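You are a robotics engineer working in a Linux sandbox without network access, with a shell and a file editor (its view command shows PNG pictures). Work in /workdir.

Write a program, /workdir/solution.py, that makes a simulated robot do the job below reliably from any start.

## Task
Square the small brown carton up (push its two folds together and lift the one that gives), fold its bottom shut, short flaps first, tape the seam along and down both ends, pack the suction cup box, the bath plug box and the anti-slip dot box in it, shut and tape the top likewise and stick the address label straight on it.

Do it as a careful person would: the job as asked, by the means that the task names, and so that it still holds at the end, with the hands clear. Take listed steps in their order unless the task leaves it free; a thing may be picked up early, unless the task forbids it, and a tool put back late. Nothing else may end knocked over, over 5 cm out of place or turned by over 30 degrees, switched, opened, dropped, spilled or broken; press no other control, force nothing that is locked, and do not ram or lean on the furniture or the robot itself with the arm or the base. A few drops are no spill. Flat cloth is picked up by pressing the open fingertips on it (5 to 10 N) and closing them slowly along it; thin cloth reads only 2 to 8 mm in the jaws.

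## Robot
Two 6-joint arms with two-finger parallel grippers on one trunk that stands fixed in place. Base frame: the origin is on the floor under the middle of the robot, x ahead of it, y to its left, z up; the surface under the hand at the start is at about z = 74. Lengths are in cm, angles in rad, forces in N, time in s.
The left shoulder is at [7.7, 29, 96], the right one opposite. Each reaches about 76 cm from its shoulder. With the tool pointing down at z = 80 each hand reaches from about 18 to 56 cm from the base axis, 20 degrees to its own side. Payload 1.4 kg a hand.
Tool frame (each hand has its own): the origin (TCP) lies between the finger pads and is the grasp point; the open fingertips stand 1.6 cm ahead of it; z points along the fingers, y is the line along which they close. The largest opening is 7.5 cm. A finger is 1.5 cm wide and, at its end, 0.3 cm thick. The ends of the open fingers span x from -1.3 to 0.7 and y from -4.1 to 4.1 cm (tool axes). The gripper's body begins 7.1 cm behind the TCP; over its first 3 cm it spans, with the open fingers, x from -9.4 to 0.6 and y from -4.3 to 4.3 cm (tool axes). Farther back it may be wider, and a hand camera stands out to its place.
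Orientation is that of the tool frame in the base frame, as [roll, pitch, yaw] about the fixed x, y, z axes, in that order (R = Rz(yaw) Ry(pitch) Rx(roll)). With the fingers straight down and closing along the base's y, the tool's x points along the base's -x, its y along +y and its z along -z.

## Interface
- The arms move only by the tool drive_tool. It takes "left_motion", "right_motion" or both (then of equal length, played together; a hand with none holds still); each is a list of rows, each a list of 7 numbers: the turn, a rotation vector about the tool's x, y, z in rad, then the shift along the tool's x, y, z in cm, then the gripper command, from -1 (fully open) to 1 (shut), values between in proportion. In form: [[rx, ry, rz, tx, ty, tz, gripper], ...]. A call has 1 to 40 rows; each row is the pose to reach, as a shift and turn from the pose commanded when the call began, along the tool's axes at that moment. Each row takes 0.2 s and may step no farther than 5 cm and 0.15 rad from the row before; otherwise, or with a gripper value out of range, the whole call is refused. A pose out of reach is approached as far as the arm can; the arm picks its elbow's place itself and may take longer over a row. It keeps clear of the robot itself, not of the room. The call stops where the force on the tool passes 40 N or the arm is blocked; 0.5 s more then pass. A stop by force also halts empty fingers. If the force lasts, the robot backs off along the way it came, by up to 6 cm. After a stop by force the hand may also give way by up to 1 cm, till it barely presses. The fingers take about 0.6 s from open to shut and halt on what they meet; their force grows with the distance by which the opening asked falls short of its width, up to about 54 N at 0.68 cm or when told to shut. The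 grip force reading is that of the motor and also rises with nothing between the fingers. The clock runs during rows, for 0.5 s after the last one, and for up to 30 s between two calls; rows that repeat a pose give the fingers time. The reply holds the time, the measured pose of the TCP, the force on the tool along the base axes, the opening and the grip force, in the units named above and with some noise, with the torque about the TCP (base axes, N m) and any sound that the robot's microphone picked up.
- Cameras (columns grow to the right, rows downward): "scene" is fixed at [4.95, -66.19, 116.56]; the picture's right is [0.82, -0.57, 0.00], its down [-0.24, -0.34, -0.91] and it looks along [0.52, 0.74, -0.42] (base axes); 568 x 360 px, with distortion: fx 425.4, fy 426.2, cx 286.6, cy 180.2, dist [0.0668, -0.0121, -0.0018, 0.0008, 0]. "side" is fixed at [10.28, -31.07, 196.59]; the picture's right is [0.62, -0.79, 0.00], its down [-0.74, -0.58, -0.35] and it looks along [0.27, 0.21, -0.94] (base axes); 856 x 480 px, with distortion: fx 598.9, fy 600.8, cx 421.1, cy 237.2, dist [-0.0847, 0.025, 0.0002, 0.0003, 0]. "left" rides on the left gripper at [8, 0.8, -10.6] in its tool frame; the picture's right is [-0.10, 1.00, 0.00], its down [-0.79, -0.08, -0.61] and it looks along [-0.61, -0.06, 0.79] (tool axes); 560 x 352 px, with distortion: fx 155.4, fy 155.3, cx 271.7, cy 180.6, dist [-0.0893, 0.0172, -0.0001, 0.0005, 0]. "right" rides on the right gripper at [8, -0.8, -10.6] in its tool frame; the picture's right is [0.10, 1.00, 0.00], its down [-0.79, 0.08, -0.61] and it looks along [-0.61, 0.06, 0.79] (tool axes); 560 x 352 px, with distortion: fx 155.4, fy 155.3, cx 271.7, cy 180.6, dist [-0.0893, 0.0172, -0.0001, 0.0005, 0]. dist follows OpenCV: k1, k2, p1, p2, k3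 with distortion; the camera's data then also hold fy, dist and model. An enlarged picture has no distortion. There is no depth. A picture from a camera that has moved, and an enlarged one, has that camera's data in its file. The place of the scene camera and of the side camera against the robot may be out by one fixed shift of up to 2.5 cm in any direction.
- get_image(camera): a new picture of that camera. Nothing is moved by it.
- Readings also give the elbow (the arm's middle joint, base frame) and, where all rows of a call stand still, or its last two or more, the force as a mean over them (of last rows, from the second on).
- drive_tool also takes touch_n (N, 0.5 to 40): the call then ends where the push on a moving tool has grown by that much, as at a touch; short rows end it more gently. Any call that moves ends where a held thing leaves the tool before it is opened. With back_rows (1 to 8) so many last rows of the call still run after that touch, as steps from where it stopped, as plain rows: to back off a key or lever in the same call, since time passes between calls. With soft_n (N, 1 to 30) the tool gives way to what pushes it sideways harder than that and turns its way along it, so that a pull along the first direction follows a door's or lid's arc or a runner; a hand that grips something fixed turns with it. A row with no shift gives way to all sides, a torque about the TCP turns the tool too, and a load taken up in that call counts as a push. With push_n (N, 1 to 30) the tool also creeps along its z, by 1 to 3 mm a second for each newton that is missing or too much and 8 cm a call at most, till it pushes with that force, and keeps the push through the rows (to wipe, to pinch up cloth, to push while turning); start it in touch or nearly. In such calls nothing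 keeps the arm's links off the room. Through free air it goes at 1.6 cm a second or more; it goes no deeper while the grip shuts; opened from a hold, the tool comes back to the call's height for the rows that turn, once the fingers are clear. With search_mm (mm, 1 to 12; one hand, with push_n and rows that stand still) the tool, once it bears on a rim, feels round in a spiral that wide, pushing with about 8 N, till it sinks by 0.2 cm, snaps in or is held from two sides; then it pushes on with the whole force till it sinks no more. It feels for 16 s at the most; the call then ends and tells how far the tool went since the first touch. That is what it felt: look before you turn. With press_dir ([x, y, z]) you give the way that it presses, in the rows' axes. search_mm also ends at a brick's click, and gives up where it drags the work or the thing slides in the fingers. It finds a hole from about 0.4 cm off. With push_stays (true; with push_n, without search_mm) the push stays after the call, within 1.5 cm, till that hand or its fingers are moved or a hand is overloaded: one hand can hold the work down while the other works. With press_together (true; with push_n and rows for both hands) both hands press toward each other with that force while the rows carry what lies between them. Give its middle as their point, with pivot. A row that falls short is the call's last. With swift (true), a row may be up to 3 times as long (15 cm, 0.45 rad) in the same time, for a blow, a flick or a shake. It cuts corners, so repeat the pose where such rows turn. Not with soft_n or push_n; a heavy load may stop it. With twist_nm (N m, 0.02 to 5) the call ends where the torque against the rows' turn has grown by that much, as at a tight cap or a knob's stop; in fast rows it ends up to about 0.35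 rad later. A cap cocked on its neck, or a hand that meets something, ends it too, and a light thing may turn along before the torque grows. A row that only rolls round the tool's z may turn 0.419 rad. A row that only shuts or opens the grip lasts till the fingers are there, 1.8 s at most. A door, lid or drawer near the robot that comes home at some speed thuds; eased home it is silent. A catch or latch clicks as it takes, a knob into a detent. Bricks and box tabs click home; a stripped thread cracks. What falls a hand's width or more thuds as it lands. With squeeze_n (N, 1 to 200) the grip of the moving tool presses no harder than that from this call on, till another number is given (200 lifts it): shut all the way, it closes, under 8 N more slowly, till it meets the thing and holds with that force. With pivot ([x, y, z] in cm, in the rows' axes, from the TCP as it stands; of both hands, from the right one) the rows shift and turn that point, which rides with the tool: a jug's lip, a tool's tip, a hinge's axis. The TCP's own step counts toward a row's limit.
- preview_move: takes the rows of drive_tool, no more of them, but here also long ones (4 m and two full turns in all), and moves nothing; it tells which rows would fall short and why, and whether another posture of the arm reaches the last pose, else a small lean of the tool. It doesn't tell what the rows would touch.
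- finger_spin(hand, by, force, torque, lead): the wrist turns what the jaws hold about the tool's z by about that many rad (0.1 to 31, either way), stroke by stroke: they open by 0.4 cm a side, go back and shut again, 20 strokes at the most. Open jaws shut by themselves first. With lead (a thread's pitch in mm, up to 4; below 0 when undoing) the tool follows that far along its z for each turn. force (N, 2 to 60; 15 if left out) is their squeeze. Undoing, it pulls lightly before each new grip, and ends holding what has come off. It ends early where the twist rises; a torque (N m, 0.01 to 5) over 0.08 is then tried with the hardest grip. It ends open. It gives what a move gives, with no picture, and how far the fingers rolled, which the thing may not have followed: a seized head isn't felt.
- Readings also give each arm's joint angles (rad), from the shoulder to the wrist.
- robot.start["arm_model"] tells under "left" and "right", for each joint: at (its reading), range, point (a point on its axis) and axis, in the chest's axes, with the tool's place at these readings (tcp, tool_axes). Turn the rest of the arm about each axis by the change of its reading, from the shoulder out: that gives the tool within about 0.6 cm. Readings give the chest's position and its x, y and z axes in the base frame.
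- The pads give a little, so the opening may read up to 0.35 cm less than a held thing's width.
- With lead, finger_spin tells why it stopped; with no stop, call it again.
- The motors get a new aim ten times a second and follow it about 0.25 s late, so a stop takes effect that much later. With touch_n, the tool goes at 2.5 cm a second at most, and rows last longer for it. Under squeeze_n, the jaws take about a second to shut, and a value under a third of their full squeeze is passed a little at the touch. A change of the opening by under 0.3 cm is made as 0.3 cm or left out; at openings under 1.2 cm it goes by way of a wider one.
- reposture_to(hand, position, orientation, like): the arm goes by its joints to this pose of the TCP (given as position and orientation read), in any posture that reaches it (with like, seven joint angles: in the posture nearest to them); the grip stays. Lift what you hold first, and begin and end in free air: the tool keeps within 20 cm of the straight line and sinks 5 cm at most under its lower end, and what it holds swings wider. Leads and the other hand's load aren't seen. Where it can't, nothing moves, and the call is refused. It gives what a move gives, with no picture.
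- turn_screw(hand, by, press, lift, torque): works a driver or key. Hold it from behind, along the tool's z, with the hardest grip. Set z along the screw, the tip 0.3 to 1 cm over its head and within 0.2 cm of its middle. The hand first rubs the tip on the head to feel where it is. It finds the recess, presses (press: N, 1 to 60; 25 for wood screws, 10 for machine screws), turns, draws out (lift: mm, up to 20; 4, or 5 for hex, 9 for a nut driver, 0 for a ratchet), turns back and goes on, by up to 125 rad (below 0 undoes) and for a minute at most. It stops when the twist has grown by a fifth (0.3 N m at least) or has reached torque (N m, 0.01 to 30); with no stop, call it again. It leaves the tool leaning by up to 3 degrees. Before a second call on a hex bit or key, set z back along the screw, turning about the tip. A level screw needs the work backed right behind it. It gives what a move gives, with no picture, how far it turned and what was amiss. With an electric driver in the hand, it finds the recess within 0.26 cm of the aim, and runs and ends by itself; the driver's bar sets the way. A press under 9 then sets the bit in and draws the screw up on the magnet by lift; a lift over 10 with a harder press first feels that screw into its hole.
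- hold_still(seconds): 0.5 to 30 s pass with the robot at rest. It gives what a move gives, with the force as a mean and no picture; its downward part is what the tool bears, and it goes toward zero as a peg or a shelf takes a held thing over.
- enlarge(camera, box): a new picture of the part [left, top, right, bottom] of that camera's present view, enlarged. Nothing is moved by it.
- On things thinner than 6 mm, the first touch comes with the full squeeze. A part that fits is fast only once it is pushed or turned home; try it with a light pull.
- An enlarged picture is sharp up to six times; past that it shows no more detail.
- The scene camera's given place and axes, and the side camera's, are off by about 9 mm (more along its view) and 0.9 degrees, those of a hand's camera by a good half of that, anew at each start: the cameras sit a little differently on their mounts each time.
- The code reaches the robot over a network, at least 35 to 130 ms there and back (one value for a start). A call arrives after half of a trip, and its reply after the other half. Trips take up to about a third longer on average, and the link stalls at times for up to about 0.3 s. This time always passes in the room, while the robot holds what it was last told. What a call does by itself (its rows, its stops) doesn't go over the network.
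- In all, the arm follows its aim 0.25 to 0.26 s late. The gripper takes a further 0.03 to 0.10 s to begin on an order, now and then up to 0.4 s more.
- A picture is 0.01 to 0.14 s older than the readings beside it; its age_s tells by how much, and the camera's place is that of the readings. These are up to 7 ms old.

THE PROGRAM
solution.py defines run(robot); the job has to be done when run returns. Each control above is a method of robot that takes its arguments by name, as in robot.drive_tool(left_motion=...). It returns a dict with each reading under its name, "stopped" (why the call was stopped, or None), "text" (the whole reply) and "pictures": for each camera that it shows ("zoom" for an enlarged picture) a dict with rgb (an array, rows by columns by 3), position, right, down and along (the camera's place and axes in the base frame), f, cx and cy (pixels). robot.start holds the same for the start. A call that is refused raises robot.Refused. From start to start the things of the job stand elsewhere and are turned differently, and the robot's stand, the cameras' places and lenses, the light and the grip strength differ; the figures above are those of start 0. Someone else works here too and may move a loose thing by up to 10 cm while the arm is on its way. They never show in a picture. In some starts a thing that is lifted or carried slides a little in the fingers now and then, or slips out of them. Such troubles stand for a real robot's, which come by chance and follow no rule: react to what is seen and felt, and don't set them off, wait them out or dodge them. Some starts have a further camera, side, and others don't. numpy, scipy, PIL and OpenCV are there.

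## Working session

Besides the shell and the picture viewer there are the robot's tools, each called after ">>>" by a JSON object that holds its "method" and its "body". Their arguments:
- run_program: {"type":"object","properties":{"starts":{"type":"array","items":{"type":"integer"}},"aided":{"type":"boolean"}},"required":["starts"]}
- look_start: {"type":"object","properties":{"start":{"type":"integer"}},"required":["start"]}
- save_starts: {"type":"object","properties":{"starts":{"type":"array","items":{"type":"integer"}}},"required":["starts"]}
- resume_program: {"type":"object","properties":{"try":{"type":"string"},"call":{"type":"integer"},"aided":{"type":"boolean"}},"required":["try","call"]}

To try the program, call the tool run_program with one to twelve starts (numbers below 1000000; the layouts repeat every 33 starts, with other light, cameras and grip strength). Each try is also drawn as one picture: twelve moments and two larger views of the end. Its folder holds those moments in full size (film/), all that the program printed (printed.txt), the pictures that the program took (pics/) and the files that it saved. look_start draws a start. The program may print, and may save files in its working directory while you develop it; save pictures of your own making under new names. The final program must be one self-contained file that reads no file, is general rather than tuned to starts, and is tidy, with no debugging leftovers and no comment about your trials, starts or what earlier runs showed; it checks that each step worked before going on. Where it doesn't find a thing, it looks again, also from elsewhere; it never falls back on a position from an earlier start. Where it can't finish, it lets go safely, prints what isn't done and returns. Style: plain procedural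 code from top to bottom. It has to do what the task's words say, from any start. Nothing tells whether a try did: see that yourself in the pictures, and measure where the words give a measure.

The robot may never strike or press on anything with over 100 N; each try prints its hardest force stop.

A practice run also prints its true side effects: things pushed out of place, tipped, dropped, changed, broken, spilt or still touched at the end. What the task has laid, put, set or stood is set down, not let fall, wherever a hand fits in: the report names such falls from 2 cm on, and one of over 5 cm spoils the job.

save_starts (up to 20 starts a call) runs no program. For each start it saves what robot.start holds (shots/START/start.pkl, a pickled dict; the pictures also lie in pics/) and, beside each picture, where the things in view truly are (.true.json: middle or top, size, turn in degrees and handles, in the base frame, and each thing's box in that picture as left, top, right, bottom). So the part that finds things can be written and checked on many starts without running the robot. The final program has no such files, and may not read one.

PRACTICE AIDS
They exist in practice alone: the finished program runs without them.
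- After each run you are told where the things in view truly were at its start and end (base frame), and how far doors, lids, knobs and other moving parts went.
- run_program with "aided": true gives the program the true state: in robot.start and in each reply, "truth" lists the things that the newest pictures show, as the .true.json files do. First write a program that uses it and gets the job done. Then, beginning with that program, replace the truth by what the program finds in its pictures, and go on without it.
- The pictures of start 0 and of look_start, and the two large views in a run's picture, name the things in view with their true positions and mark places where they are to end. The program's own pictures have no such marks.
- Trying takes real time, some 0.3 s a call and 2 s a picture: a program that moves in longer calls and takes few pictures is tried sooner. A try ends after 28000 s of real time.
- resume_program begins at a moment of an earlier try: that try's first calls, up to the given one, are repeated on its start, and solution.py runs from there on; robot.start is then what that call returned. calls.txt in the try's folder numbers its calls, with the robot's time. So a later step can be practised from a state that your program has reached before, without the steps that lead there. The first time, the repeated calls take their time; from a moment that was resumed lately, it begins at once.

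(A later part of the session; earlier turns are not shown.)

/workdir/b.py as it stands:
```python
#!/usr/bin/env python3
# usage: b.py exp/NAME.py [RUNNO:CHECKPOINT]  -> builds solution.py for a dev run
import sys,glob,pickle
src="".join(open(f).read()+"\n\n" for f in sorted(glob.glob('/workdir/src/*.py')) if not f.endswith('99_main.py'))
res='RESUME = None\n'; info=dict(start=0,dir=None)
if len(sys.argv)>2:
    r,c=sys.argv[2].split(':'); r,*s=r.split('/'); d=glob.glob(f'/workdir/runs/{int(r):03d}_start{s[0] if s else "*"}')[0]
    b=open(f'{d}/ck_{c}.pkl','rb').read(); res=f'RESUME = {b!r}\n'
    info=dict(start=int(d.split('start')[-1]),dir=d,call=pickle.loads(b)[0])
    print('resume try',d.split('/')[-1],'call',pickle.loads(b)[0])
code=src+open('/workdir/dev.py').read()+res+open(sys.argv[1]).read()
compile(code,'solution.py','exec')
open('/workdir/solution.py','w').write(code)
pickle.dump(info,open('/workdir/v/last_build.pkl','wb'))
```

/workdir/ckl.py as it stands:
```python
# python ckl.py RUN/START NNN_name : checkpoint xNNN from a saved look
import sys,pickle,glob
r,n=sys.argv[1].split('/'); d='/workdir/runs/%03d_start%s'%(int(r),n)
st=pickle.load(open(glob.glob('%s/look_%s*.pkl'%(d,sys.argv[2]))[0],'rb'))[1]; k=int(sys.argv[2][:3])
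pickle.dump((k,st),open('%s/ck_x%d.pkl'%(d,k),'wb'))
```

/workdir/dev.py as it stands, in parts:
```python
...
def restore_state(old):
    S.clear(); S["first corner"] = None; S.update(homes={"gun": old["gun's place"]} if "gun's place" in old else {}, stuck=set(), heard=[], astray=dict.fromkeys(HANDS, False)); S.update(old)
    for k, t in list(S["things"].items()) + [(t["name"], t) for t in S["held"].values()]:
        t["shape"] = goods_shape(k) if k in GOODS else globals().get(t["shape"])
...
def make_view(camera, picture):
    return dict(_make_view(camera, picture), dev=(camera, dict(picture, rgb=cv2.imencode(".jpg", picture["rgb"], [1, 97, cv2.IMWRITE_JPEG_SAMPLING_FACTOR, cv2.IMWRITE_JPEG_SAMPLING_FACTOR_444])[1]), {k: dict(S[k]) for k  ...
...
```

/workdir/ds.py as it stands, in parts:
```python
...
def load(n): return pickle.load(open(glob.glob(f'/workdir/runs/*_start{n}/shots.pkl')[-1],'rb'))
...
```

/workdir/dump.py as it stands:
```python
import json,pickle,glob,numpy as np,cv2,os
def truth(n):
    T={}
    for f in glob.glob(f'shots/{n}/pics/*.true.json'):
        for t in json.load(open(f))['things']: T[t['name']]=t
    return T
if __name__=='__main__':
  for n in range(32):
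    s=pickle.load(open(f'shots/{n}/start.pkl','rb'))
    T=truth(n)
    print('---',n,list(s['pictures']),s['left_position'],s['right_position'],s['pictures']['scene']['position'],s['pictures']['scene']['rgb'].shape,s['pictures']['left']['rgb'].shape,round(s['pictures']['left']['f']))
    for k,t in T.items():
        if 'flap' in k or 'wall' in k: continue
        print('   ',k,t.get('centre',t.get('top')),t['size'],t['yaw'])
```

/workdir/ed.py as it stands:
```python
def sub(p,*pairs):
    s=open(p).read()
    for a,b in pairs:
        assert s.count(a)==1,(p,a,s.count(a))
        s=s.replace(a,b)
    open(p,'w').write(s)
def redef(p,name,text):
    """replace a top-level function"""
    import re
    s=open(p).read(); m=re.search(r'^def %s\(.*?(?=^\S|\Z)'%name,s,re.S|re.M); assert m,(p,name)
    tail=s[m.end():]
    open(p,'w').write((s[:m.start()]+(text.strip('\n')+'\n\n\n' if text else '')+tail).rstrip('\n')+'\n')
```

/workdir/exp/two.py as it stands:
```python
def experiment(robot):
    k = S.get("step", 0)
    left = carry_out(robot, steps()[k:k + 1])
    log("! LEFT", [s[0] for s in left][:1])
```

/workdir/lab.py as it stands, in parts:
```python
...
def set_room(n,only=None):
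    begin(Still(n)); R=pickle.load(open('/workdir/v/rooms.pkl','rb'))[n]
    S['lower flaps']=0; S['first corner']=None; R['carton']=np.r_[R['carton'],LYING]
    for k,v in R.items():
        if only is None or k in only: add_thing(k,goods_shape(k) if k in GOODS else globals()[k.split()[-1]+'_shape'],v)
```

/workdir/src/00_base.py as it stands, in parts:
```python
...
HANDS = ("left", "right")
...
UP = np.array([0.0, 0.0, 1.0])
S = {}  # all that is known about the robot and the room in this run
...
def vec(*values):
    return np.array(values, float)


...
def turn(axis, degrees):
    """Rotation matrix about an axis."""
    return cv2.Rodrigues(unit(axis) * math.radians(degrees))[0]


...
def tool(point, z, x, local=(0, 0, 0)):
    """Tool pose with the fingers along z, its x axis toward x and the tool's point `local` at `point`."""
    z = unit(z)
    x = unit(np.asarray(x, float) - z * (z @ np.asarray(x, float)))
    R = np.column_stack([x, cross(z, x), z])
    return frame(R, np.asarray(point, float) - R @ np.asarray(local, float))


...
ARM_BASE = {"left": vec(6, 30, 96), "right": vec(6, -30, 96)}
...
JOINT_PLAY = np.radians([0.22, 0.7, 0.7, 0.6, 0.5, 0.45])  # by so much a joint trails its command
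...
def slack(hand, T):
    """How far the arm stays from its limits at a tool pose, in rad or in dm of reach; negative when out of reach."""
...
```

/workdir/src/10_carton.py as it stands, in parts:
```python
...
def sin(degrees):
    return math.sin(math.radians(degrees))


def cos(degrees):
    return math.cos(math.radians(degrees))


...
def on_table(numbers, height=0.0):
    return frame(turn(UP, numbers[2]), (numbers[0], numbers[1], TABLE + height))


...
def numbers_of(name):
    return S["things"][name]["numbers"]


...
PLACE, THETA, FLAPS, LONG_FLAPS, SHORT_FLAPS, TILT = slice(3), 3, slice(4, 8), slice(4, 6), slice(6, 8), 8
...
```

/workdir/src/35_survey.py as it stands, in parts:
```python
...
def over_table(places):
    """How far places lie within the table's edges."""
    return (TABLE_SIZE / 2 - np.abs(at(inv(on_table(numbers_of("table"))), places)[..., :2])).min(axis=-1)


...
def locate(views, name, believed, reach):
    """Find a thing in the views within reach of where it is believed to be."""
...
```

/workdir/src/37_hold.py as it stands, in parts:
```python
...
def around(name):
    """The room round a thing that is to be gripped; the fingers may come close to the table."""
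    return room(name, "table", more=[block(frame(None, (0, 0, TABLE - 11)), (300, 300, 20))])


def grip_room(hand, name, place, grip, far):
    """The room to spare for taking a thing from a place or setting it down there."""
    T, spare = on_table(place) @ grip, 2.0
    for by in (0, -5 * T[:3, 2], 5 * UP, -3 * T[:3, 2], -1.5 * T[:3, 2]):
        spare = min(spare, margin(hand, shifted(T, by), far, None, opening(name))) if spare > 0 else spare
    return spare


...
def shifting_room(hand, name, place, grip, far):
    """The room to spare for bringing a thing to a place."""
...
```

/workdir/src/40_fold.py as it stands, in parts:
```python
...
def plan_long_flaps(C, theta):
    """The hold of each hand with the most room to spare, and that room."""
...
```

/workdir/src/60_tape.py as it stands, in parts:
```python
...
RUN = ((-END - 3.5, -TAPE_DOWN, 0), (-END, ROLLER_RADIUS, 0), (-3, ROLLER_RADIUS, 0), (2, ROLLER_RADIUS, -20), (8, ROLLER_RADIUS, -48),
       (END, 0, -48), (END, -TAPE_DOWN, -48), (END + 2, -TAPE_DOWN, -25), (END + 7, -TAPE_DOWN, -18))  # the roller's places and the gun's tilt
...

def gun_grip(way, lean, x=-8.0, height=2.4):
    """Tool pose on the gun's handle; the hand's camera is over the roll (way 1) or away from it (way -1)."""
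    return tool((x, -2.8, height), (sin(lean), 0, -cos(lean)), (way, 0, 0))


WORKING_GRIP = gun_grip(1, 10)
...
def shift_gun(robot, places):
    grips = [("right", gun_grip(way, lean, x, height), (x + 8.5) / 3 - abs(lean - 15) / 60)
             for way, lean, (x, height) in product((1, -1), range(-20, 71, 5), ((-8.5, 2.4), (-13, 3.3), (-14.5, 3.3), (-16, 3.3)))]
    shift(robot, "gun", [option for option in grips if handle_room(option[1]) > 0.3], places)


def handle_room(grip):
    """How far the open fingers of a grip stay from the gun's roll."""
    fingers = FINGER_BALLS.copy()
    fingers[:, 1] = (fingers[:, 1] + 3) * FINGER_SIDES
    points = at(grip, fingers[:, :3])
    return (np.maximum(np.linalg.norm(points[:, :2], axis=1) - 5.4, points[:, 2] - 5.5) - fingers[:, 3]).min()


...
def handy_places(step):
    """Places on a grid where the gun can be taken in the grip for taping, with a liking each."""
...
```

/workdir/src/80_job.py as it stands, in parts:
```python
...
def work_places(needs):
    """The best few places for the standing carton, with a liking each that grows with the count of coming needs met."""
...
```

```bash
cd /workdir && export OMP_NUM_THREADS=1 && ls runs/095_start408 | grep look | head -30 | tr '\n' ' '; python ckl.py 95/408 074_carton; ./b.py exp/two.py 95/408:x74
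```

```text
look_023_surv.pkl look_025_gun.pkl look_026_anti.pkl look_026_bath.pkl look_026_cart.pkl look_026_feed.pkl look_026_suct.pkl look_032_cart.pkl look_043_cart.pkl look_055_anti.pkl look_055_bath.pkl look_055_cart.pkl look_055_feed.pkl look_055_gun.pkl look_055_suct.pkl look_061_cart.pkl look_070_cart.pkl look_074_cart.pkl look_076_cart.pkl look_078_cart.pkl look_080_cart.pkl look_082_cart.pkl look_093_cart.pkl look_095_cart.pkl look_097_cart.pkl look_099_cart.pkl look_101_cart.pkl look_106_anti.pkl look_106_bath.pkl look_106_cart.pkl Traceback (most recent call last):
  File "/workdir/ckl.py", line 4, in <module>
    st=pickle.load(open(glob.glob('%s/look_%s*.pkl'%(d,sys.argv[2]))[0],'rb'))[1]; k=int(sys.argv[2][:3])
                        ~~~~~~~~~~~~~~~~~~~~~~~~~~~~~~~~~~~~~~~~~~~~^^^
IndexError: list index out of range
Traceback (most recent call last):
  File "/workdir/./b.py", line 8, in <module>
    b=open(f'{d}/ck_{c}.pkl','rb').read(); res=f'RESUME = {b!r}\n'
      ~~~~^^^^^^^^^^^^^^^^^^^^^^^^
FileNotFoundError: [Errno 2] No such file or directory: '/workdir/runs/095_start408/ck_x74.pkl'
```

```bash
cd /workdir && export OMP_NUM_THREADS=1 && python ckl.py 95/408 074_cart; ./b.py exp/two.py 95/408:x74
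```

```text
resume try 095_start408 call 74
```

>>> {"method": "run_program", "body": {"starts": []}}

```text
refused: 1 to 12 whole numbers below 1000000
```

>>> {"method": "resume_program", "body": {"try": "095_start408", "call": 74, "aided": true}}

```text
start 408: the program ran to its end; ended at 269 s after 44 calls; force stops 0; side effects: none; picture: runs/096_start408/film.png
truly, at the start (base frame, cm): small brown carton middle [36.7, -10.3, 74.2], turned -78.0 degrees; suction cup box middle [26.0, 9.9, 75.8], turned -158.0 degrees; small brown carton inside top [32.3, -11.2, 81.8], turned -78.0 degrees; bath plug box middle [39.6, 11.7, 75.5], turned -171.0 degrees; anti-slip dot box middle [30.6, 29.5, 75.3], turned 61.0 degrees; address label middle [47.5, 18.5, 81.5], turned -77.0 degrees; small brown carton left bottom flap middle [27.7, -8.6, 74.8], turned to 0.0 degrees (shut 90.0, open 0.0); small brown carton front bottom flap middle [28.0, -12.1, 74.2], turned to 0.0 degrees (shut 90.0, open 0.0); small brown carton left wall middle [36.0, -6.8, 74.8], turned to 2.0 degrees (shut 90.0, open 0.0); small brown carton left top flap middle [44.3, -5.1, 74.8], turned to 0.0 degrees (shut 90.0, open 0.0); small brown carton back bottom flap middle [31.2, -26.8, 75.1], turned to 0.0 degrees (shut 90.0, open 0.0); small brown carton front top flap middle [45.4, -8.4, 74.2], turned to 0.0 degrees (shut 90.0, open 0.0); small brown carton back wall middle [39.9, -24.9, 75.1], turned to 178.0 degrees (shut 90.0, open 0.0); label feeder middle [50.8, 19.3, 77.7], turned -77.0 degrees; small brown carton right bottom flap middle [32.3, -30.1, 74.4], turned to -0.0 degrees (shut 90.0, open 0.0); small brown carton right wall middle [40.6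, -28.4, 74.4], turned to 2.0 degrees (shut 90.0, open 0.0)
truly, at the end (base frame, cm): small brown carton middle [27.7, -13.6, 86.6], turned -40.0 degrees; suction cup box middle [25.3, 9.7, 75.8], turned -158.0 degrees; bath plug box middle [39.1, 11.3, 75.5], turned -177.0 degrees; anti-slip dot box middle [30.6, 29.5, 75.3], turned 61.0 degrees; address label middle [47.5, 18.5, 81.5], turned -77.0 degrees; small brown carton left bottom flap middle [27.0, -3.2, 90.8], turned to 98.1 degrees (shut 90.0, open 0.0); small brown carton right bottom flap middle [38.5, -12.6, 90.7], turned to 98.9 degrees (shut 90.0, open 0.0); small brown carton right wall middle [41.3, -15.0, 86.6], turned to 88.7 degrees (shut 90.0, open 0.0); small brown carton left wall middle [24.2, -0.7, 86.6], turned to 88.7 degrees (shut 90.0, open 0.0); small brown carton front bottom flap middle [27.6, -13.7, 95.5], turned to -1.5 degrees (shut 90.0, open 0.0); small brown carton back bottom flap middle [38.1, -1.8, 95.5], turned to -6.1 degrees (shut 90.0, open 0.0); small brown carton back wall middle [37.8, -2.1, 86.6], turned to 91.3 degrees (shut 90.0, open 0.0); small brown carton right top flap middle [41.3, -15.0, 78.2], turned to -0.0 degrees (shut 90.0, open 0.0); small brown carton left top flap middle [24.2, -0.7, 78.2], turned to 0.1 degrees (shut 90.0, open 0.0); small brown carton front top flap middle [27.7, -13.6, 77.8], turned to 1.1 degrees (shut 90.0, open 0.0); small brown carton back top flap middle [37.8, -2.1, 77.8], turned to 0.6 degrees (shut 90.0, open 0.0)
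truly, parts that move: small brown carton left bottom flap turns from 90 (shut) to 0 (open) degrees: 0 at the start, 0 to 164.7 on the way, 98.1 at the end; small brown carton front bottom flap turns from 90 (shut) to 0 (open) degrees: 0 at the start, -9.5 to 0.1 on the way, -1.5 at the end; small brown carton left wall turns from 90 (shut) to 0 (open) degrees: 2 at the start, 2 to 135 on the way, 88.7 at the end; small brown carton left top flap turns from 90 (shut) to 0 (open) degrees: 0 at the start, 0 to 0.1 on the way, 0.1 at the end; small brown carton back bottom flap turns from 90 (shut) to 0 (open) degrees: 0 at the start, -17.2 to 0 on the way, -6.1 at the end; small brown carton front top flap turns from 90 (shut) to 0 (open) degrees: 0 at the start, 0 to 5.6 on the way, 1.1 at the end; small brown carton back wall turns from 90 (shut) to 0 (open) degrees: 178 at the start, 45 to 178 on the way, 91.3 at the end; small brown carton right bottom flap turns from 90 (shut) to 0 (open) degrees: -0 at the start, -0 to 166.4 on the way, 98.9 at the end
```

```bash
cd /workdir; cut -c1-200 runs/096_*/log.txt | tail -50
```

```text
! ==== 2 fold the short bottom flaps t186 ck s2 call 74
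#78 see feeder [59.   4.5] [55.] s57 n14 d0.76
#78 see bath pl [39.9 11.2] [4.] err [ 0.8 -0.1] [1] s91 n11 d0.22
#78 see anti-sl [29.2 25.6] [63.] err [-1.4 -3.9] [2] s47 n19 d1.59
#78 see carton [38.6 -4.1] [ 47.  90.  12. -28.   5.  11.   0.] err [0.8 1.2] [  1   2  18 -28   5  11] s50 n339 d0.11
#80 see carton [38.9 -4.4] [ 47.  87.  24. -28.   2.  17.   0.] err [1.1 0.9] [  0  -1  29 -28   2  17] s46 n441 d0.11
#82 see carton [37.9 -5.3] [ 46.  88.  -1. -28.  -0.   2. -11.] err [0.1 0. ] [  0   0   5 -28   0   2] s78 n616 d0.07 [46, 20, 75, 28]
! slide 1.5 [38. -5. 46.] [-4. -4.  0.] [2, 3]
#88 see carton [37.9 -5.2] [ 46.  88.  -4. -27.  -1.  -0. -11.] err [0.1 0.1] [  0   0   0 -28  -1   0] s79 n338 d0.08
#93 see carton [33.9 -9.1] [ 47.  75.  -6. -27.  -2.   1.   0.] err [0.1 0. ] [  0   0   0 -27  -2   1] s81 n334 d0.08 [76, 13]
! short 1.03 (-3.5, -1, 12, 0, 0) (-3.5, -1, 12, 20, 5)
#100 see carton [34.  -9.1] [48. 74. -6. -1.  0.  2.  0.] err [0.1 0. ] [ 0 -1  0 -2  0  2] s90 n357 d0.08
  flap 15: -6 -2 14 14 lag [0.3 0.7] F [5.  5.6] [0.3 0.2]
  flap 30: -6 -4 23 28 lag [0.5 0.5] F [5.6 6.2] [-0.  -0.1]
  flap 45: -11 -9 35 40 lag [0.7 0.7] F [6.9 7.5] [ 0. -0.]
  flap 60: -10 -10 55 56 lag [0.5 0.5] F [7.7 8.1] [-0.6  0.7]
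  flap 75: -6 -3 78 82 lag [0.4 1.4] F [6.9 6.6] [-1.4  1.1]
  flap 75: -6 -3 79 77 lag [0.3 0.1] F [6.1 6.1] [-1.3  1.1]
#110 see carton [32.8 -7.9] [51. 87. -6. -2. 70. 68.  0.] err [0.1 0.1] [ 0  0  0  1 -8 -9] s76 n247 d0.09 [51, 70]
  flap 90: -6 -2 95 96 lag [0.2 0.5] F [4.7 5.2] [-0.6  0.3]
  flap 110: -6 -2 116 121 lag [0.4 0.5] F [2.6 3.5] [-0.8  0.2]
  flap 130: -6 -2 127 132 lag [0.1 0.4] F [2.4 3.4] [-0.8  0.3]
   #114 drive_tool stopped in row 8 (left hand): the held thing left the tool; the commanded pose is now the measured one
  pinched wall 89 |  -6  -2 165 166 | [32.7 -7.8 86.6] yaw 50 tip 0
#116 t266  L p[22.2 -3.3 88.1] e[ 0.2 -0.2  0.4] a1.3 F[-1 -1  2] g1.6 R p[ 38.7 -17.4  87.8] e[ 0.1 -0.1 -0.2] a0.9 F[ 0 -1 -1] g1.6
! LEFT []
real time 178 s, calls 118, sim 269 s
```

```bash
cd /workdir && cat > v/ends.py <<'E'
# ends.py RUN : last pictures that the program itself took of the finished carton
import sys,glob,cv2,json,re,numpy as np
tiles=[]
for d in sorted(glob.glob('/workdir/runs/%03d_start*'%int(sys.argv[1]))):
    f=sorted(glob.glob(d+'/film/*.png'))[-1]; im=cv2.imread(f); h,w=im.shape[:2]
    t=cv2.resize(im[int(h*.25):int(h*.85),int(w*.27):int(w*.77)],(400,300),interpolation=cv2.INTER_CUBIC)
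    cv2.putText(t,d.split('start')[-1],(4,18),0,0.6,(0,255,255),2); tiles.append(t)
while len(tiles)%4: tiles.append(0*tiles[0])
cv2.imwrite('/workdir/v/a.jpg',np.vstack([np.hstack(tiles[i:i+4]) for i in range(0,len(tiles),4)]),[1,88])
E
python v/ends.py 94
```

```text
(no output)
```

View /workdir/v/a.jpg

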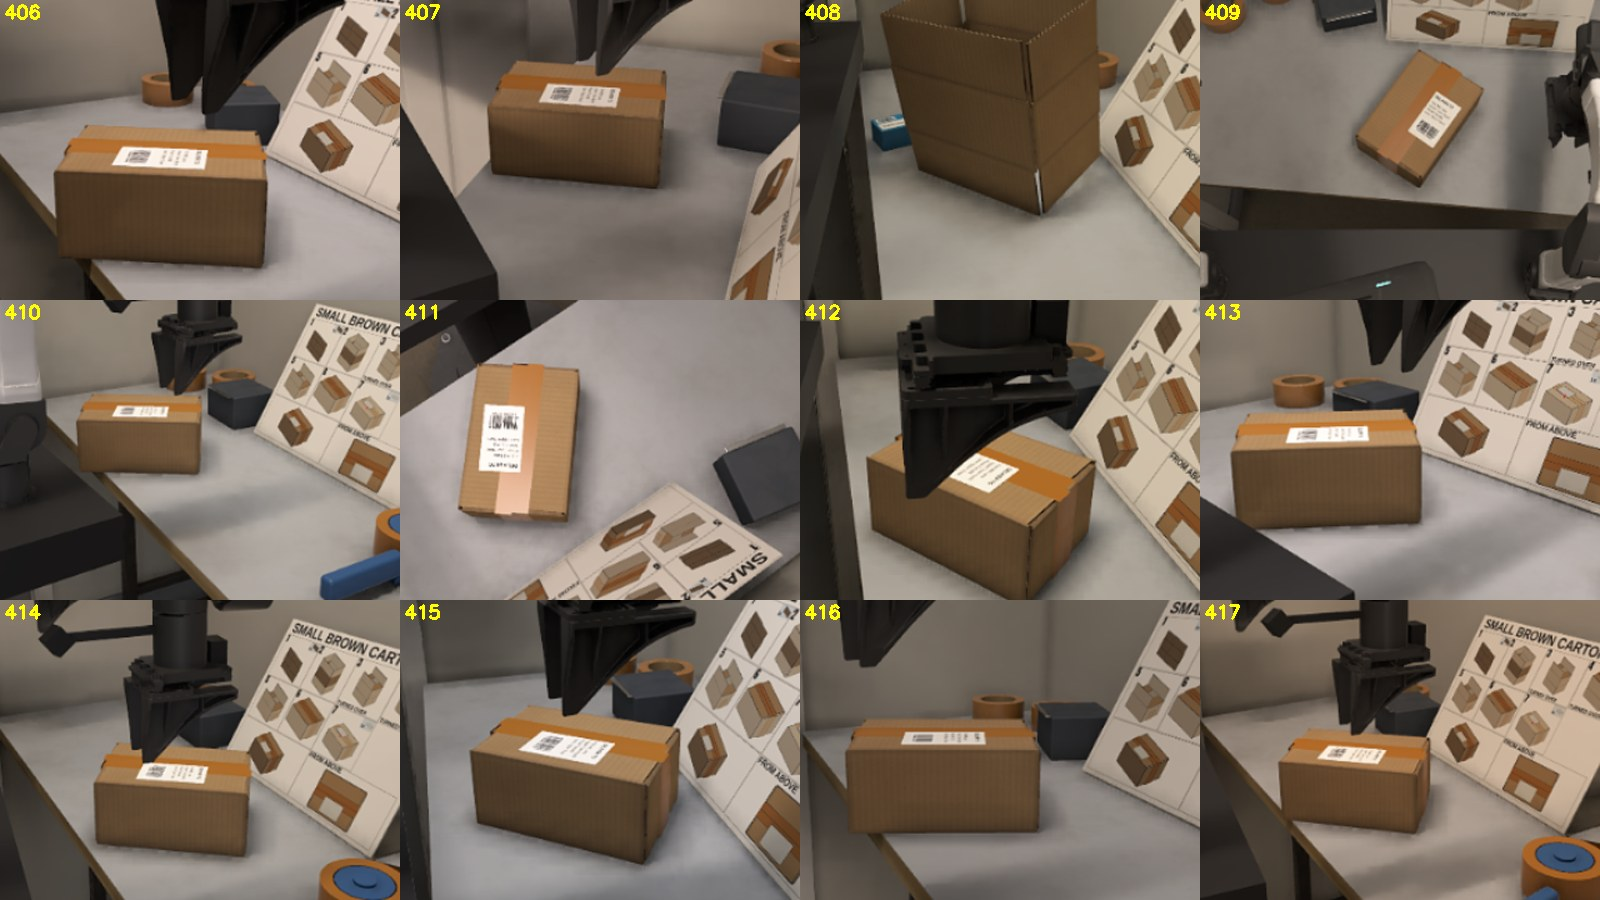

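```bash
cd /workdir && cp -r src old/src_ctx22a && cat lab.py | head -60; cat k64.py | head -40; cat k65.py | head -40
```

```text
# loads src + dev helpers for offline planning tests
import glob,os,pickle
os.environ['DRY']='1'
exec(compile("".join(open(f).read()+"\n\n" for f in sorted(glob.glob('/workdir/src/*.py')))+open('/workdir/dev.py').read(),'all','exec'))
from dump import truth
class Still:
    def __init__(s,n): s.start=pickle.load(open('/workdir/shots/%d/start.pkl'%n,'rb'))
def why(hand,T,far,near,gap,touching):
    q=joints(hand,T)
    if q is None: return 'reach'
    B=balls(hand,T,gap); d=distances(B,far); n=distances(B[touching:],near) if near else np.array([9])
    return 'q%s far %.1f(%d) near %.1f(%d)'%(q.round(2),d.min(),d.argmin(),n.min(),n.argmin()+touching)
def set_room(n,only=None):
    begin(Still(n)); R=pickle.load(open('/workdir/v/rooms.pkl','rb'))[n]
    S['lower flaps']=0; S['first corner']=None; R['carton']=np.r_[R['carton'],LYING]
    for k,v in R.items():
        if only is None or k in only: add_thing(k,goods_shape(k) if k in GOODS else globals()[k.split()[-1]+'_shape'],v)
exec(open('/workdir/lab.py').read())
import sys
r,s=sys.argv[1].split('/'); d='/workdir/runs/%03d_start%s'%(int(r),s)
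n,old=pickle.load(open(d+'/ck_%s.pkl'%sys.argv[2],'rb')); restore_state(old)
print('gun',numbers_of('gun'),'carton',numbers_of('carton')[:3],'skew',np.degrees(S['skew']['right'][:6]).round(1),S['skew']['right'][6:].round(1))
far=around('gun')
res=[]
for way,lean,(x,h) in product((1,-1),range(-20,86,5),((-8.5, 2.4), (-13, 3.3), (-14.5, 3.3), (-16, 3.3),(-17.2,3.3))):
    g=gun_grip(way,lean,x,h); T=on_table(numbers_of('gun'))@g
    res.append((round(grip_room('right','gun',numbers_of('gun'),g,far),2),way,lean,x,round(handle_room(g),1),round(10*slack('right',T),2)))
print(*sorted(res,reverse=True)[:8],sep='\n')
P=handy_places(3); print(len(P))
for w,way,lean,x,_,_ in sorted(res,reverse=True)[:4]:
    g=gun_grip(way,lean,x,3.3)
    o=sorted([(round(shifting_room('right','gun',p,g,far),2),round(grip_room('right','gun',p,g,far),2),tuple(p)) for p,_ in P],reverse=True)[:2]; print(way,lean,x,o)
exec(open('/workdir/lab.py').read())
import sys
r,s=sys.argv[1].split('/'); d='/workdir/runs/%03d_start%s'%(int(r),s)
n,old=pickle.load(open(d+'/ck_%s.pkl'%sys.argv[2],'rb')); restore_state(old)
print('table',numbers_of('table'),'carton',numbers_of('carton')[:3])
far,bes=around('gun'),room('gun','table'); out=[]
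g=gun_grip(-1,55,-16,3.3)
for x,y in product(np.arange(45,72,1.),np.arange(-36,4,1.)):
    if over_table((x,y,0))>3.5 and np.hypot(*(numbers_of("carton")[:2] - (x, y)))>16:
        for yaw in range(-90,151,5):
            p=vec(x,y,yaw); gr=grip_room('right','gun',p,WORKING_GRIP,far)
            if gr>0.3 and gun_fits(p,bes)>-1: out.append((gr,over_table(p),distances(outline("gun", on_table(p)), bes).min(),np.hypot(*(numbers_of("carton")[:2] - (x, y))),shifting_room('right','gun',p,g,far),x,y,yaw))
out=np.array(out); print(len(out))
for name,m in (('all',out[:,0]>0),('edge5.5',out[:,1]>5.5),('edge5.5 c20',(out[:,1]>5.5)&(out[:,3]>20)),('edge4.5 c20',(out[:,1]>4.5)&(out[:,3]>20))):
    o=out[m]; o=o[np.argsort(-np.minimum(np.minimum(o[:,0],o[:,2]),o[:,4]+.5))]; print(name,len(o)); print(o[:3].round(1))
print(len(handy_places(1.5)))
```

View /workdir/runs/088_start401/film.png

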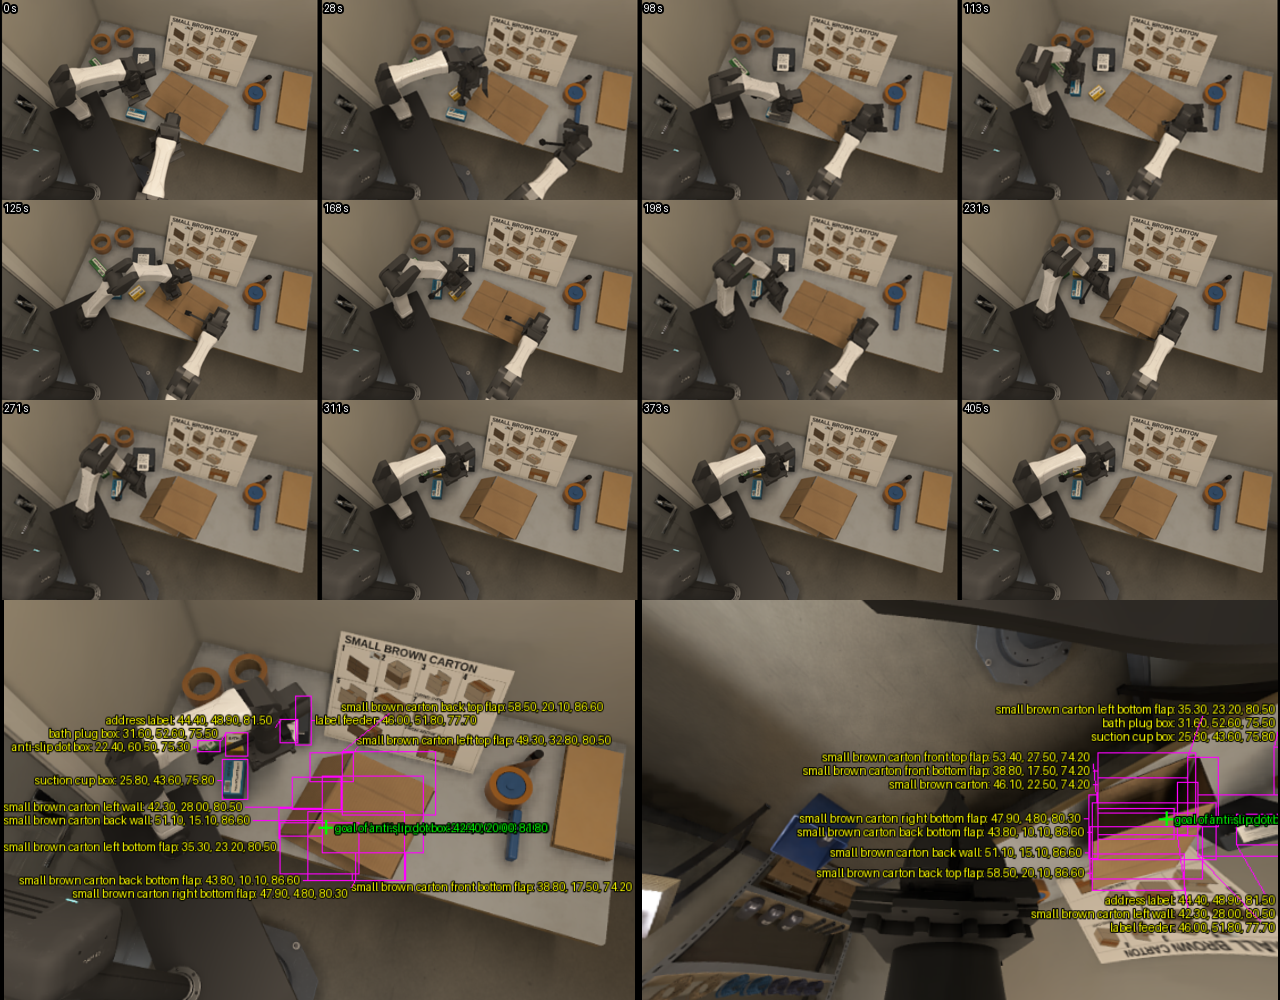

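```bash
cd /workdir && export OMP_NUM_THREADS=1 && cat > k72.py <<'E'
exec(open('/workdir/lab.py').read())
import sys
n=int(sys.argv[1]); set_room(n); S['play']=dict.fromkeys(HANDS,0*JOINT_PLAY)
for k in ('table','carton','gun','feeder','leaflet','paper'): print(k,numbers_of(k)[:3].round(1),end='; ')
print()
far=around('gun'); res=[]
for hand,way,lean,(x,h) in product(HANDS,(1,-1),range(-20,86,5),((-8.5, 2.4), (-13, 3.3), (-14.5, 3.3), (-16, 3.3),(-17.2,3.3))):
    g=gun_grip(way,lean,x,h); T=on_table(numbers_of('gun'))@g
    res.append((round(float(grip_room(hand,'gun',numbers_of('gun'),g,far)),2),hand,way,lean,x,round(float(handle_room(g)),1),round(float(10*slack(hand,T)),2)))
print(*sorted(res,reverse=True)[:4],sep='\n')
P=handy_places(1.5); print('handy',len(P),[p.round() for p,_ in sorted(P,key=lambda p:-p[1])[:3]])
numbers_of('carton')[THETA]=88
for needs in ([closing_room],[taping_room],[short_flap_room],[lambda C,t: plan_long_flaps(C,t)[0]+.3]):
    t=time.time(); W=work_places(needs); print(needs[0].__name__,len(W),[(p,round(l,1)) for p,l in W[:3]],round(time.time()-t))
E
python k72.py 5 & python k72.py 2 > v/o2.txt; wait; cat v/o2.txt
```

```text
table [61.  26.6 45.9]; carton [54.4 18.4 26.8]; gun [88.2  7.1 49.4]; feeder [44.4 48.9 60. ]; leaflet [75.4 36.9 45.9]; paper [105.4  -4.6  46.1]; 
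(-12.0, 'right', 1, 85, -8.5, 1.5, -10.0)
(-12.0, 'right', 1, 85, -13, 6.0, -10.0)
(-12.0, 'right', 1, 85, -14.5, 7.5, -10.0)
(-12.0, 'right', 1, 85, -16, 9.0, -10.0)
handy 0 []
closing_room 0 [] 7
taping_room 0 [] 6
short_flap_room 10 [(array([48., 16.,  4.]), 1.2), (array([44., 18., 10.]), np.float64(1.1)), (array([46., 16., 10.]), np.float64(1.0))] 27
<lambda> 10 [(array([46., 16., 46.]), np.float64(1.0)), (array([48., 14., 46.]), np.float64(1.0)), (array([48., 14., 58.]), np.float64(1.0))] 2
table [61.  22.6 38.4]; carton [51.4 11.4 35.9]; gun [81.5 -5.7 35.5]; feeder [44.2 45.6 60. ]; leaflet [75.6 31.6 39. ]; paper [101.4 -14.1  39. ]; 
(2.0, 'right', -1, 50, -17.2, 9.5, 3.29)
(1.91, 'right', -1, 50, -16, 8.3, 2.22)
(1.66, 'right', -1, 55, -14.5, 7.5, 2.38)
(1.66, 'right', -1, 55, -16, 9.0, 3.72)
handy 0 []
closing_room 7 [(array([48., 10., 64.]), np.float64(1.0)), (array([52.,  4., 58.]), np.float64(0.7)), (array([44., 14., 70.]), np.float64(0.6))] 17
taping_room 7 [(array([48., 10., 64.]), np.float64(1.0)), (array([52.,  4., 58.]), np.float64(0.7)), (array([44., 14., 70.]), np.float64(0.6))] 10
short_flap_room 10 [(array([50.,  8., 16.]), np.float64(1.3)), (array([48., 10., 16.]), np.float64(1.0)), (array([46., 12., 22.]), np.float64(0.8))] 14
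<lambda> 10 [(array([50.,  8., 46.]), np.float64(1.3)), (array([48., 10., 46.]), np.float64(1.0)), (array([52.,  4., 46.]), np.float64(0.7))] 2
```

View /workdir/runs/088_start398/film.png

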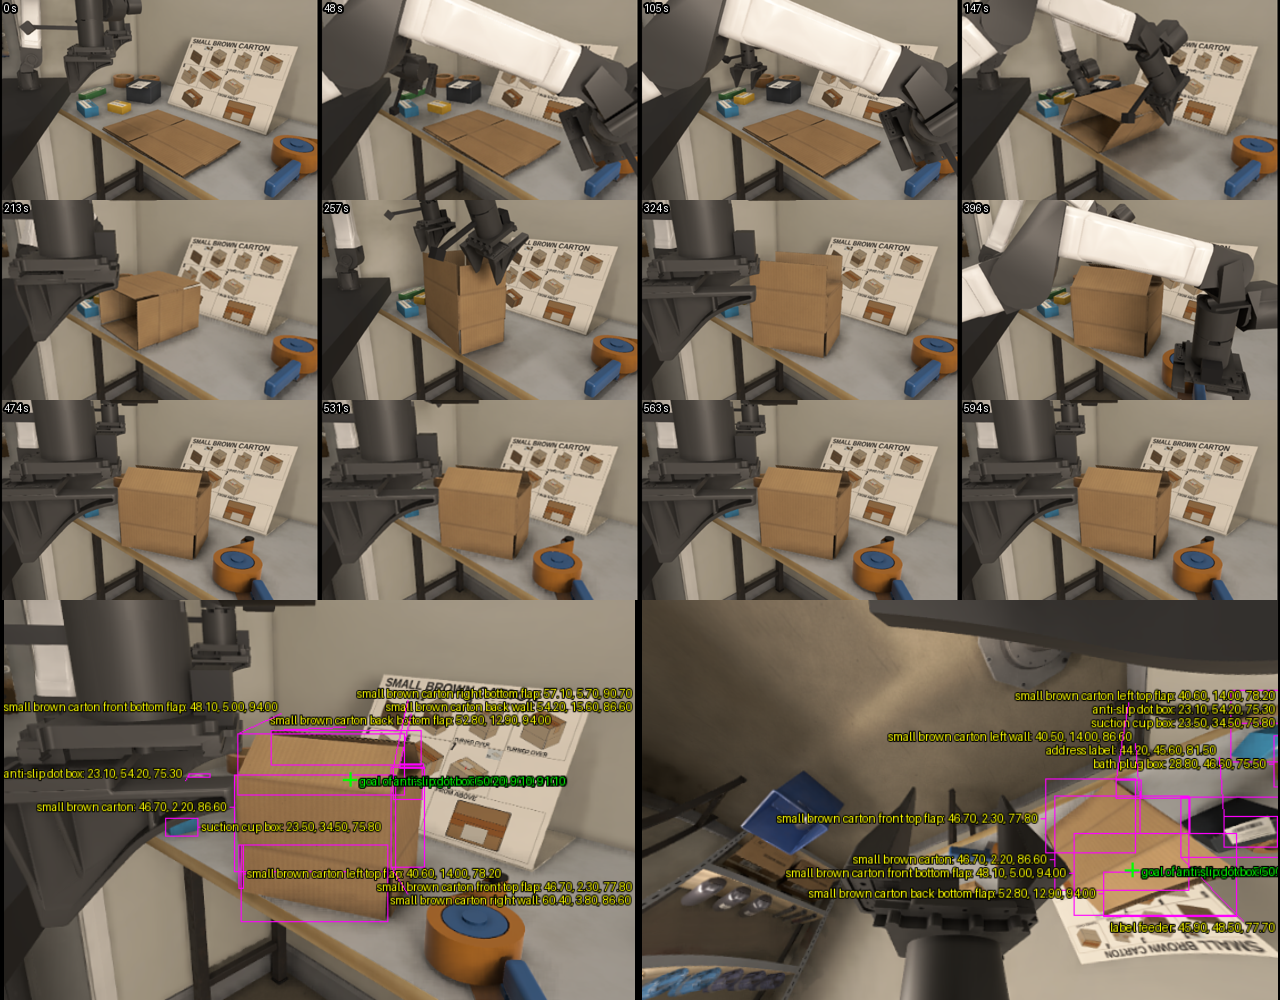

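```bash
cd /workdir && cat runs/088_start398/printed.txt | cut -c1-150; ls runs/089_start398/ | grep ck_ | tr '\n' ' '; grep -E "^! (shift|====)|see gun" runs/089_start398/log.txt | cut -c1-140; grep -l "gun slipped" runs/*/printed.txt
```

```text
Could not tape the bottom: the gun slipped from the fingers.
Could not tape the bottom: the gun is out of reach.
Could not tape the bottom: the gun is out of reach.
Could not tape the bottom: the gun is out of reach.
Could not tape the bottom: the gun is out of reach.
Could not tape the bottom: the gun is out of reach.
Not done: tape the bottom; turn the carton over; pack the bath plug box; pack the suction cup box; pack the anti-slip dot box; fold the short top flap
ck_ready0.pkl ck_ready90.pkl ck_s0.pkl ck_s1.pkl ck_s10.pkl ck_s11.pkl ck_s12.pkl ck_s13.pkl ck_s14.pkl ck_s15.pkl ck_s2.pkl ck_s3.pkl ck_s4.pkl ck_s5.pkl ck_s6.pkl ck_s7.pkl ck_s8.pkl ck_s9.pkl ! ==== 0 find the things t0 ck s0 call 0
#23 see gun [82.1 -6. ] [395.] err [-0.1  0.5] [0] s78 n1218 d0.29
! ==== 1 square the carton up t50 ck s1 call 23
! shift bath plug box left ease 4.2 bonus 0.0 [ 36.  35. 144.] [ 29.  47. 240.] 
! ==== 2 fold the short bottom flaps t181 ck s2 call 73
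! ==== 3 fold the long bottom flaps t282 ck s3 call 111
! ==== 4 tape the bottom t356 ck s4 call 155
! shift gun right ease 3.8 bonus -2.2 [ 82.  -6. 395.] [ 62. -12.  70.] slide
! ==== 5 turn the carton over t486 ck s5 call 228
! ==== 6 pack the bath plug box t548 ck s6 call 246
! ==== 7 pack the suction cup box t669 ck s7 call 300
! shift suction cup box left ease 3.7 bonus -0.4 [ 23.  35. 117.] [ 26.  32. 270.] 
! ==== 8 pack the anti-slip dot box t744 ck s8 call 352
! ==== 9 fold the short top flaps t794 ck s9 call 387
! ==== 10 fold the long top flaps t828 ck s10 call 405
! ==== 11 tape the top t901 ck s11 call 450
! shift gun right ease 3.9 bonus -0.1 [ 62. -12.  70.] [ 62. -12.  70.] 
! ==== 12 put the tape gun back t1025 ck s12 call 521
! shift gun right ease 4.2 bonus -2.1 [ 62. -12.  73.] [ 81.  -6. 387.] slide
! ==== 13 take the label t1054 ck s13 call 539
! ==== 14 stick the label on t1078 ck s14 call 558
! ==== 15 take the hands clear t1143 ck s15 call 593
runs/070_start146/printed.txt
runs/071_start183/printed.txt
runs/079_start266/printed.txt
runs/084_start386/printed.txt
runs/088_start395/printed.txt
runs/088_start398/printed.txt
```

```bash
cd /workdir && export OMP_NUM_THREADS=1 && cat > k73.py <<'E'
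exec(open('/workdir/lab.py').read())
import json
n,old=pickle.load(open('runs/089_start398/ck_s4.pkl','rb')); restore_state(old)
print('carton',numbers_of('carton').round(1),'table',numbers_of('table').round(1))
numbers_of('carton')[:3]=50.45,8.9,60.8
fs=sorted(glob.glob('runs/088_start398/pics/*.png')); views=[]
for cam in S['cameras']:
    f=[f for f in fs if f.endswith(cam+'.png')][-1]; print(f)
    if cam in HANDS: continue
    p=json.load(open(f[:-3]+'json')); p['rgb']=cv2.imread(f)[...,::-1].copy()
    for h in HANDS: S['pose'][h]=S['aim'][h]=tool((25,np.sign(ARM_BASE[h][1])*33,99),-UP,(-1,0,0))
    views.append(make_view(cam,p))
t=locate(views,'gun',vec(62,-12,70),13); print(t['numbers'].round(1),t['share'],t['count'])
print('room',grip_room("right","gun",numbers_of("gun"),WORKING_GRIP,around("gun")), 'edge',over_table(numbers_of('gun')))
for step in (3,1.5):
    P=handy_places(step); print(step,len(P),[(p.round(1),round(float(l),1)) for p,l in sorted(P,key=lambda p:-p[1])[:4]])
far=around('gun'); res=[]
for way,lean,(x,h) in product((1,-1),range(-20,71,5),((-8.5, 2.4), (-13, 3.3), (-14.5, 3.3), (-16, 3.3))):
    g=gun_grip(way,lean,x,h); a=grip_room('right','gun',numbers_of('gun'),g,far)
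    if a>0 and handle_room(g)>.3: res.append((round(float(max([shifting_room('right','gun',p,g,far) for p,_ in P],default=-9)),2),round(float(a),2),way,lean,x))
print(len(res),sorted(res,reverse=True)[:5])
E
python k73.py
```

```text
carton [48.4 10.4 62.5 88.2 52.2 50.  90.  90.   0. ] table [61.6 22.2 38.6]
runs/088_start398/pics/268_scene.png
runs/088_start398/pics/269_right.png
runs/088_start398/pics/270_left.png
runs/088_start398/pics/271_side.png
[ 64.4 -11.5  82.7] 0.8109756097560976 164
room -12.0 edge 8.72341021638428
3 1 [(array([ 60., -12.,  70.]), 18.4)]
1.5 13 [(array([ 61.5, -12. ,  70. ]), 18.8), (array([ 61.5, -13.5,  70. ]), 18.5), (array([ 60., -12.,  70.]), 18.4), (array([ 60. , -10.5,  75. ]), 18.3)]
0 []
```

```bash
cd /workdir && for d in 070_start146 071_start183 079_start266 084_start386; do echo "== $d"; grep -n -B4 -A8 "gun slipped" runs/$d/log.txt | grep -v -E "see (anti|bath|suct|feed)|File|Trace" | cut -c1-170 | head -12; tail -2 runs/$d/log.txt | head -1; done
```

```text
== 070_start146
94-#194 see carton [ 38.2 -11.4] [54. 88. 54. 53. 99. 69. -0.] err [0.2 0.3] [  0   0   2   0   0 -28] s88 n271 d0.08
95-! shift gun right spare 1.8 bonus -0.2 [ 56. -57.  -2.] [ 54 -57  20]
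96-#202 t413 gripped R p[ 47.1 -59.8  76.5] e[0.1 0.  0.1] a0.3 F[-2  1  1] g2.2
97-   #204 drive_tool stopped in row 1 (right hand): the held thing left the tool; the commanded pose is now the measured one
98:!! FAILED tape the bottom the gun slipped from the fingers
99-#213 see carton [ 38.1 -11.4] [54. 87. 53. 54. 99. 71. -0.] err [0.1 0.3] [  0   0   2   1   0 -27] s89 n287 d0.08 [83, 50, 52, 52, 54, 58, 73, 82, 72, 35]
100-#213 see carton [ 38.1 -11.4] [54. 87. 53. 54. 99. 72. -0.] err [0.1 0.3] [  0   0   2   1   0 -26] s89 n287 d0.08
101-#213 see gun [ 55.4 -57.4] [-2.] s71 n160 d0.12
102-! shift gun right spare 1.8 bonus -0.2 [ 55. -57.  -2.] [ 54 -57  20]
103-#221 t457 gripped R p[ 46.7 -60.1  76.4] e[ 0.  -0.1  0.3] a0.4 F[0 1 2] g2.2
104-#236 t478 gripped R p[ 46.9 -62.2  76.4] e[-0.2  0.   0. ] a0.3 F[-2  1  3] g2.2
105-! straddle (8, 30, 1) 1.20
LEFT ['tape the bottom']
== 071_start183
76-! straddle (8, 30, 1) 1.20
77-  straddle at [8.55 0.11 0.15]
78-#174 see carton [40.  -5.5] [48. 90. 89. 92. 90. 90.  0.] err [0.2 0.1] [  3   2  -1   1  -9 -10] s76 n119 d0.17 [64, 58, 54]
79-   #175 drive_tool stopped in row 6 (right hand): the held thing left the tool; the commanded pose is now the measured one
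80:!! FAILED tape the bottom the gun slipped from the fingers
81-#183 see carton [40.5 -6.2] [45. 89. 54. 53. 90. 90.  0.] err [0.  0.2] [ 0  2  1 -1 -9 -9] s76 n214 d0.15 [61, 47, 51, 64, 69, 60, 45]
82-#183 see gun [ 56.2 -42.4] [53.] err [-0.2  0.1] [1] s80 n88 d0.14
83-! shift gun right spare 0.0 bonus -0.4 [ 56. -42.  53.] [ 54 -42  40]
84-#192 t398 gripped R p[ 53.9 -50.8  77.9] e[ 0.3 -1.   2.5] a2.2 F[-2 -1  8] g2.2
85-#207 t419 gripped R p[ 50.1 -49.   76.3] e[-0.   0.  -0.1] a0.2 F[ 0 -1  4] g2.2
86-! straddle (8, 30, 1) 1.20
87-  straddle at [ 7.23 -0.24  2.79]
! LEFT ['tape the bottom']
== 079_start266
115-#732 see carton [47.4 10.7] [66. 92. 88. 93. 90. 90. -0.] err [ 0.  -0.1] [ 0  1 -2  2  0  0] s75 n177 d0.10 [67, 69, 63, 62, 69]
116-#736 see in hand [-0.2 -5.7] [-0.6 -1.2 -0.   1.1] s50 n131 d1.75 ck ready90 call 736
117-#737 roll [-13.5  -5.    0.    0.    0. ] -> [-13.1   0.7  -5.6] 1 gun [ 0.4 -2.3 -1. ]
118-   #738 drive_tool heard: rip, snap | stopped in row 8 (right hand): the held thing left the tool; the commanded pose is now the measured one
119:!! FAILED tape the top the gun slipped from the fingers
120-#750 see carton [47.3 10.7] [66. 93. 88. 93. 90. 90. -0.] err [-0.  0.] [-1  1 -2  3  0  0] s87 n330 d0.10 [82, 55, 62, 67, 73, 81, 41]
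121-#750 see gun [70.3 20.2] [179.] s17 n180 d0.21
122-#750 see gun [70.3 20.2] [179.] s17 n179 d0.21
123-#752 see gun [70.3 20.2] [120.] err [3.4 9.1] [50] s11 n312 d0.20
124-#754 see gun [72.  19.3] [197.] err [5.1 8.3] [-53] s11 n318 d0.22
125-#756 see gun [71.8 19.6] [206.] err [4.8 8.6] [-44] s9 n377 d0.22
126-#758 see gun [72.5 18.2] [204.] err [5.5 7.2] [-46] s11 n429 d0.20
! LEFT ['tape the top']
== 084_start386
88-#152 see carton [44.4  1.3] [48. 89. 92. 93. 90. 90. -0.] err [ 0.3 -0.5] [-1  2  1  2 -9 -8] s84 n114 d0.17 [71, 58, 60, 70, 71]
89-#153 see in hand [ 0.1 -0.5] [ 0.3 -0.1  0.   0.1] s70 n80 d1.05
90-#156 see in hand [-0.2  0.2] [ 0.1  0.2  0.  -0. ] s80 n102 d0.89 ck ready0 call 156
91-   #157 drive_tool heard: thud | stopped in row 3 (right hand): the held thing left the tool; the commanded pose is now the measured one
92:!! FAILED tape the bottom the gun slipped from the fingers
93-#168 see carton [46.1  0. ] [50. 89. 54. 52. 90. 90. -0.] err [-0. -0.] [ 0  1  1 -1 -9 -8] s85 n234 d0.14 [59, 42, 52, 64, 78, 64, 38]
94-#168 see gun [ 75.  -13.4] [16.] s32 n56 d0.71
97-#168 see gun [ 77.  -15.4] [-44.] s36 n66 d0.38
98-#170 see gun [ 77.1 -15.2] [-4.] s37 n126 d0.32
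99-#172 see gun [ 77.4 -15. ] [27.] s46 n200 d0.19
100-#174 see gun [ 77.4 -15. ] [26.] err [0.2 0.2] [-76] s47 n299 d0.16
! LEFT ['tape the bottom']
```

```bash
cd /workdir && export OMP_NUM_THREADS=1 && python - <<'E'
from ed import *
sub('src/60_tape.py',
('''def gun_grip(way, lean, x=-8.0, height=2.4):''','''def gun_grip(way, lean, x=-8.0, height=2.4, tilt=0):'''),
('''    return tool((x, -2.8, height), (sin(lean), 0, -cos(lean)), (way, 0, 0))''','''    return tool((x, -2.8, height), turn((1, 0, 0), tilt) @ (sin(lean), 0, -cos(lean)), (way, 0, 0))'''),
('''    grips = [("right", gun_grip(way, lean, x, height), (x + 8.5) / 3 - abs(lean - 15) / 60)
             for way, lean, (x, height) in product((1, -1), range(-20, 71, 5), ((-8.5, 2.4), (-13, 3.3), (-14.5, 3.3), (-16, 3.3)))]
''','''    spots = [(-8.5, 2.4, 0), *product((-13, -14.5, -16), [3.3], (0, 12, -12, 24, -24))]
    grips = [("right", gun_grip(way, lean, x, height, tilt), (x + 8.5) / 3 - abs(lean - 15) / 60 - abs(tilt) / 8 - 2 * bool(tilt))
             for way, lean, (x, height, tilt) in product((1, -1), range(-20, 71, 5), spots)]
'''))
E
cat > k74.py <<'E'
exec(open('/workdir/lab.py').read())
n,old=pickle.load(open('runs/089_start398/ck_s4.pkl','rb')); restore_state(old)
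numbers_of('carton')[:3]=50.45,8.9,60.8
class Got(Exception): pass
def grasp(robot,hand,name,grip): raise Got(grip)
take=grasp; P=handy_places(1.5)
for g in [(64.4,-11.5,82.7),(66,-11,90),(68,-10,100),(66,-8,-60),(70,-8,0),(82.1,-6,35),(62,-12,75),(64,-8,130),(64,-8,180)]:
    numbers_of('gun')[:]=g; t=time.time()
    try: shift_gun(None,P)
    except Got as e: G=e.args[0]; print(g,'x %.1f z-axis'%G[0,3],G[:3,2].round(2),S['dev'],'%.1fs'%(time.time()-t))
    except Failed as e: print(g,e,'%.1fs'%(time.time()-t))
E
python k74.py 2>&1 | grep -v "^! shift"
```

```text
(64.4, -11.5, 82.7) x -13.0 z-axis [ 0.26 -0.39 -0.88] ease 3.9 bonus -6.5 0.1s
(66, -11, 90) x -13.0 z-axis [ 0.42 -0.37 -0.83] ease 2.0 bonus -6.7 0.1s
(68, -10, 100) the gun is out of reach 0.0s
(66, -8, -60) the gun is out of reach 0.0s
(70, -8, 0) x -8.5 z-axis [ 0.57  0.   -0.82] ease 4.1 bonus -0.3 0.1s
(82.1, -6, 35) x -13.0 z-axis [ 0.82  0.   -0.57] ease 3.8 bonus -2.2 0.1s
(62, -12, 75) x -8.5 z-axis [ 0.57  0.   -0.82] ease 4.0 bonus -0.3 0.2s
(64, -8, 130) the gun is out of reach 0.0s
(64, -8, 180) the gun is out of reach 0.0s
```

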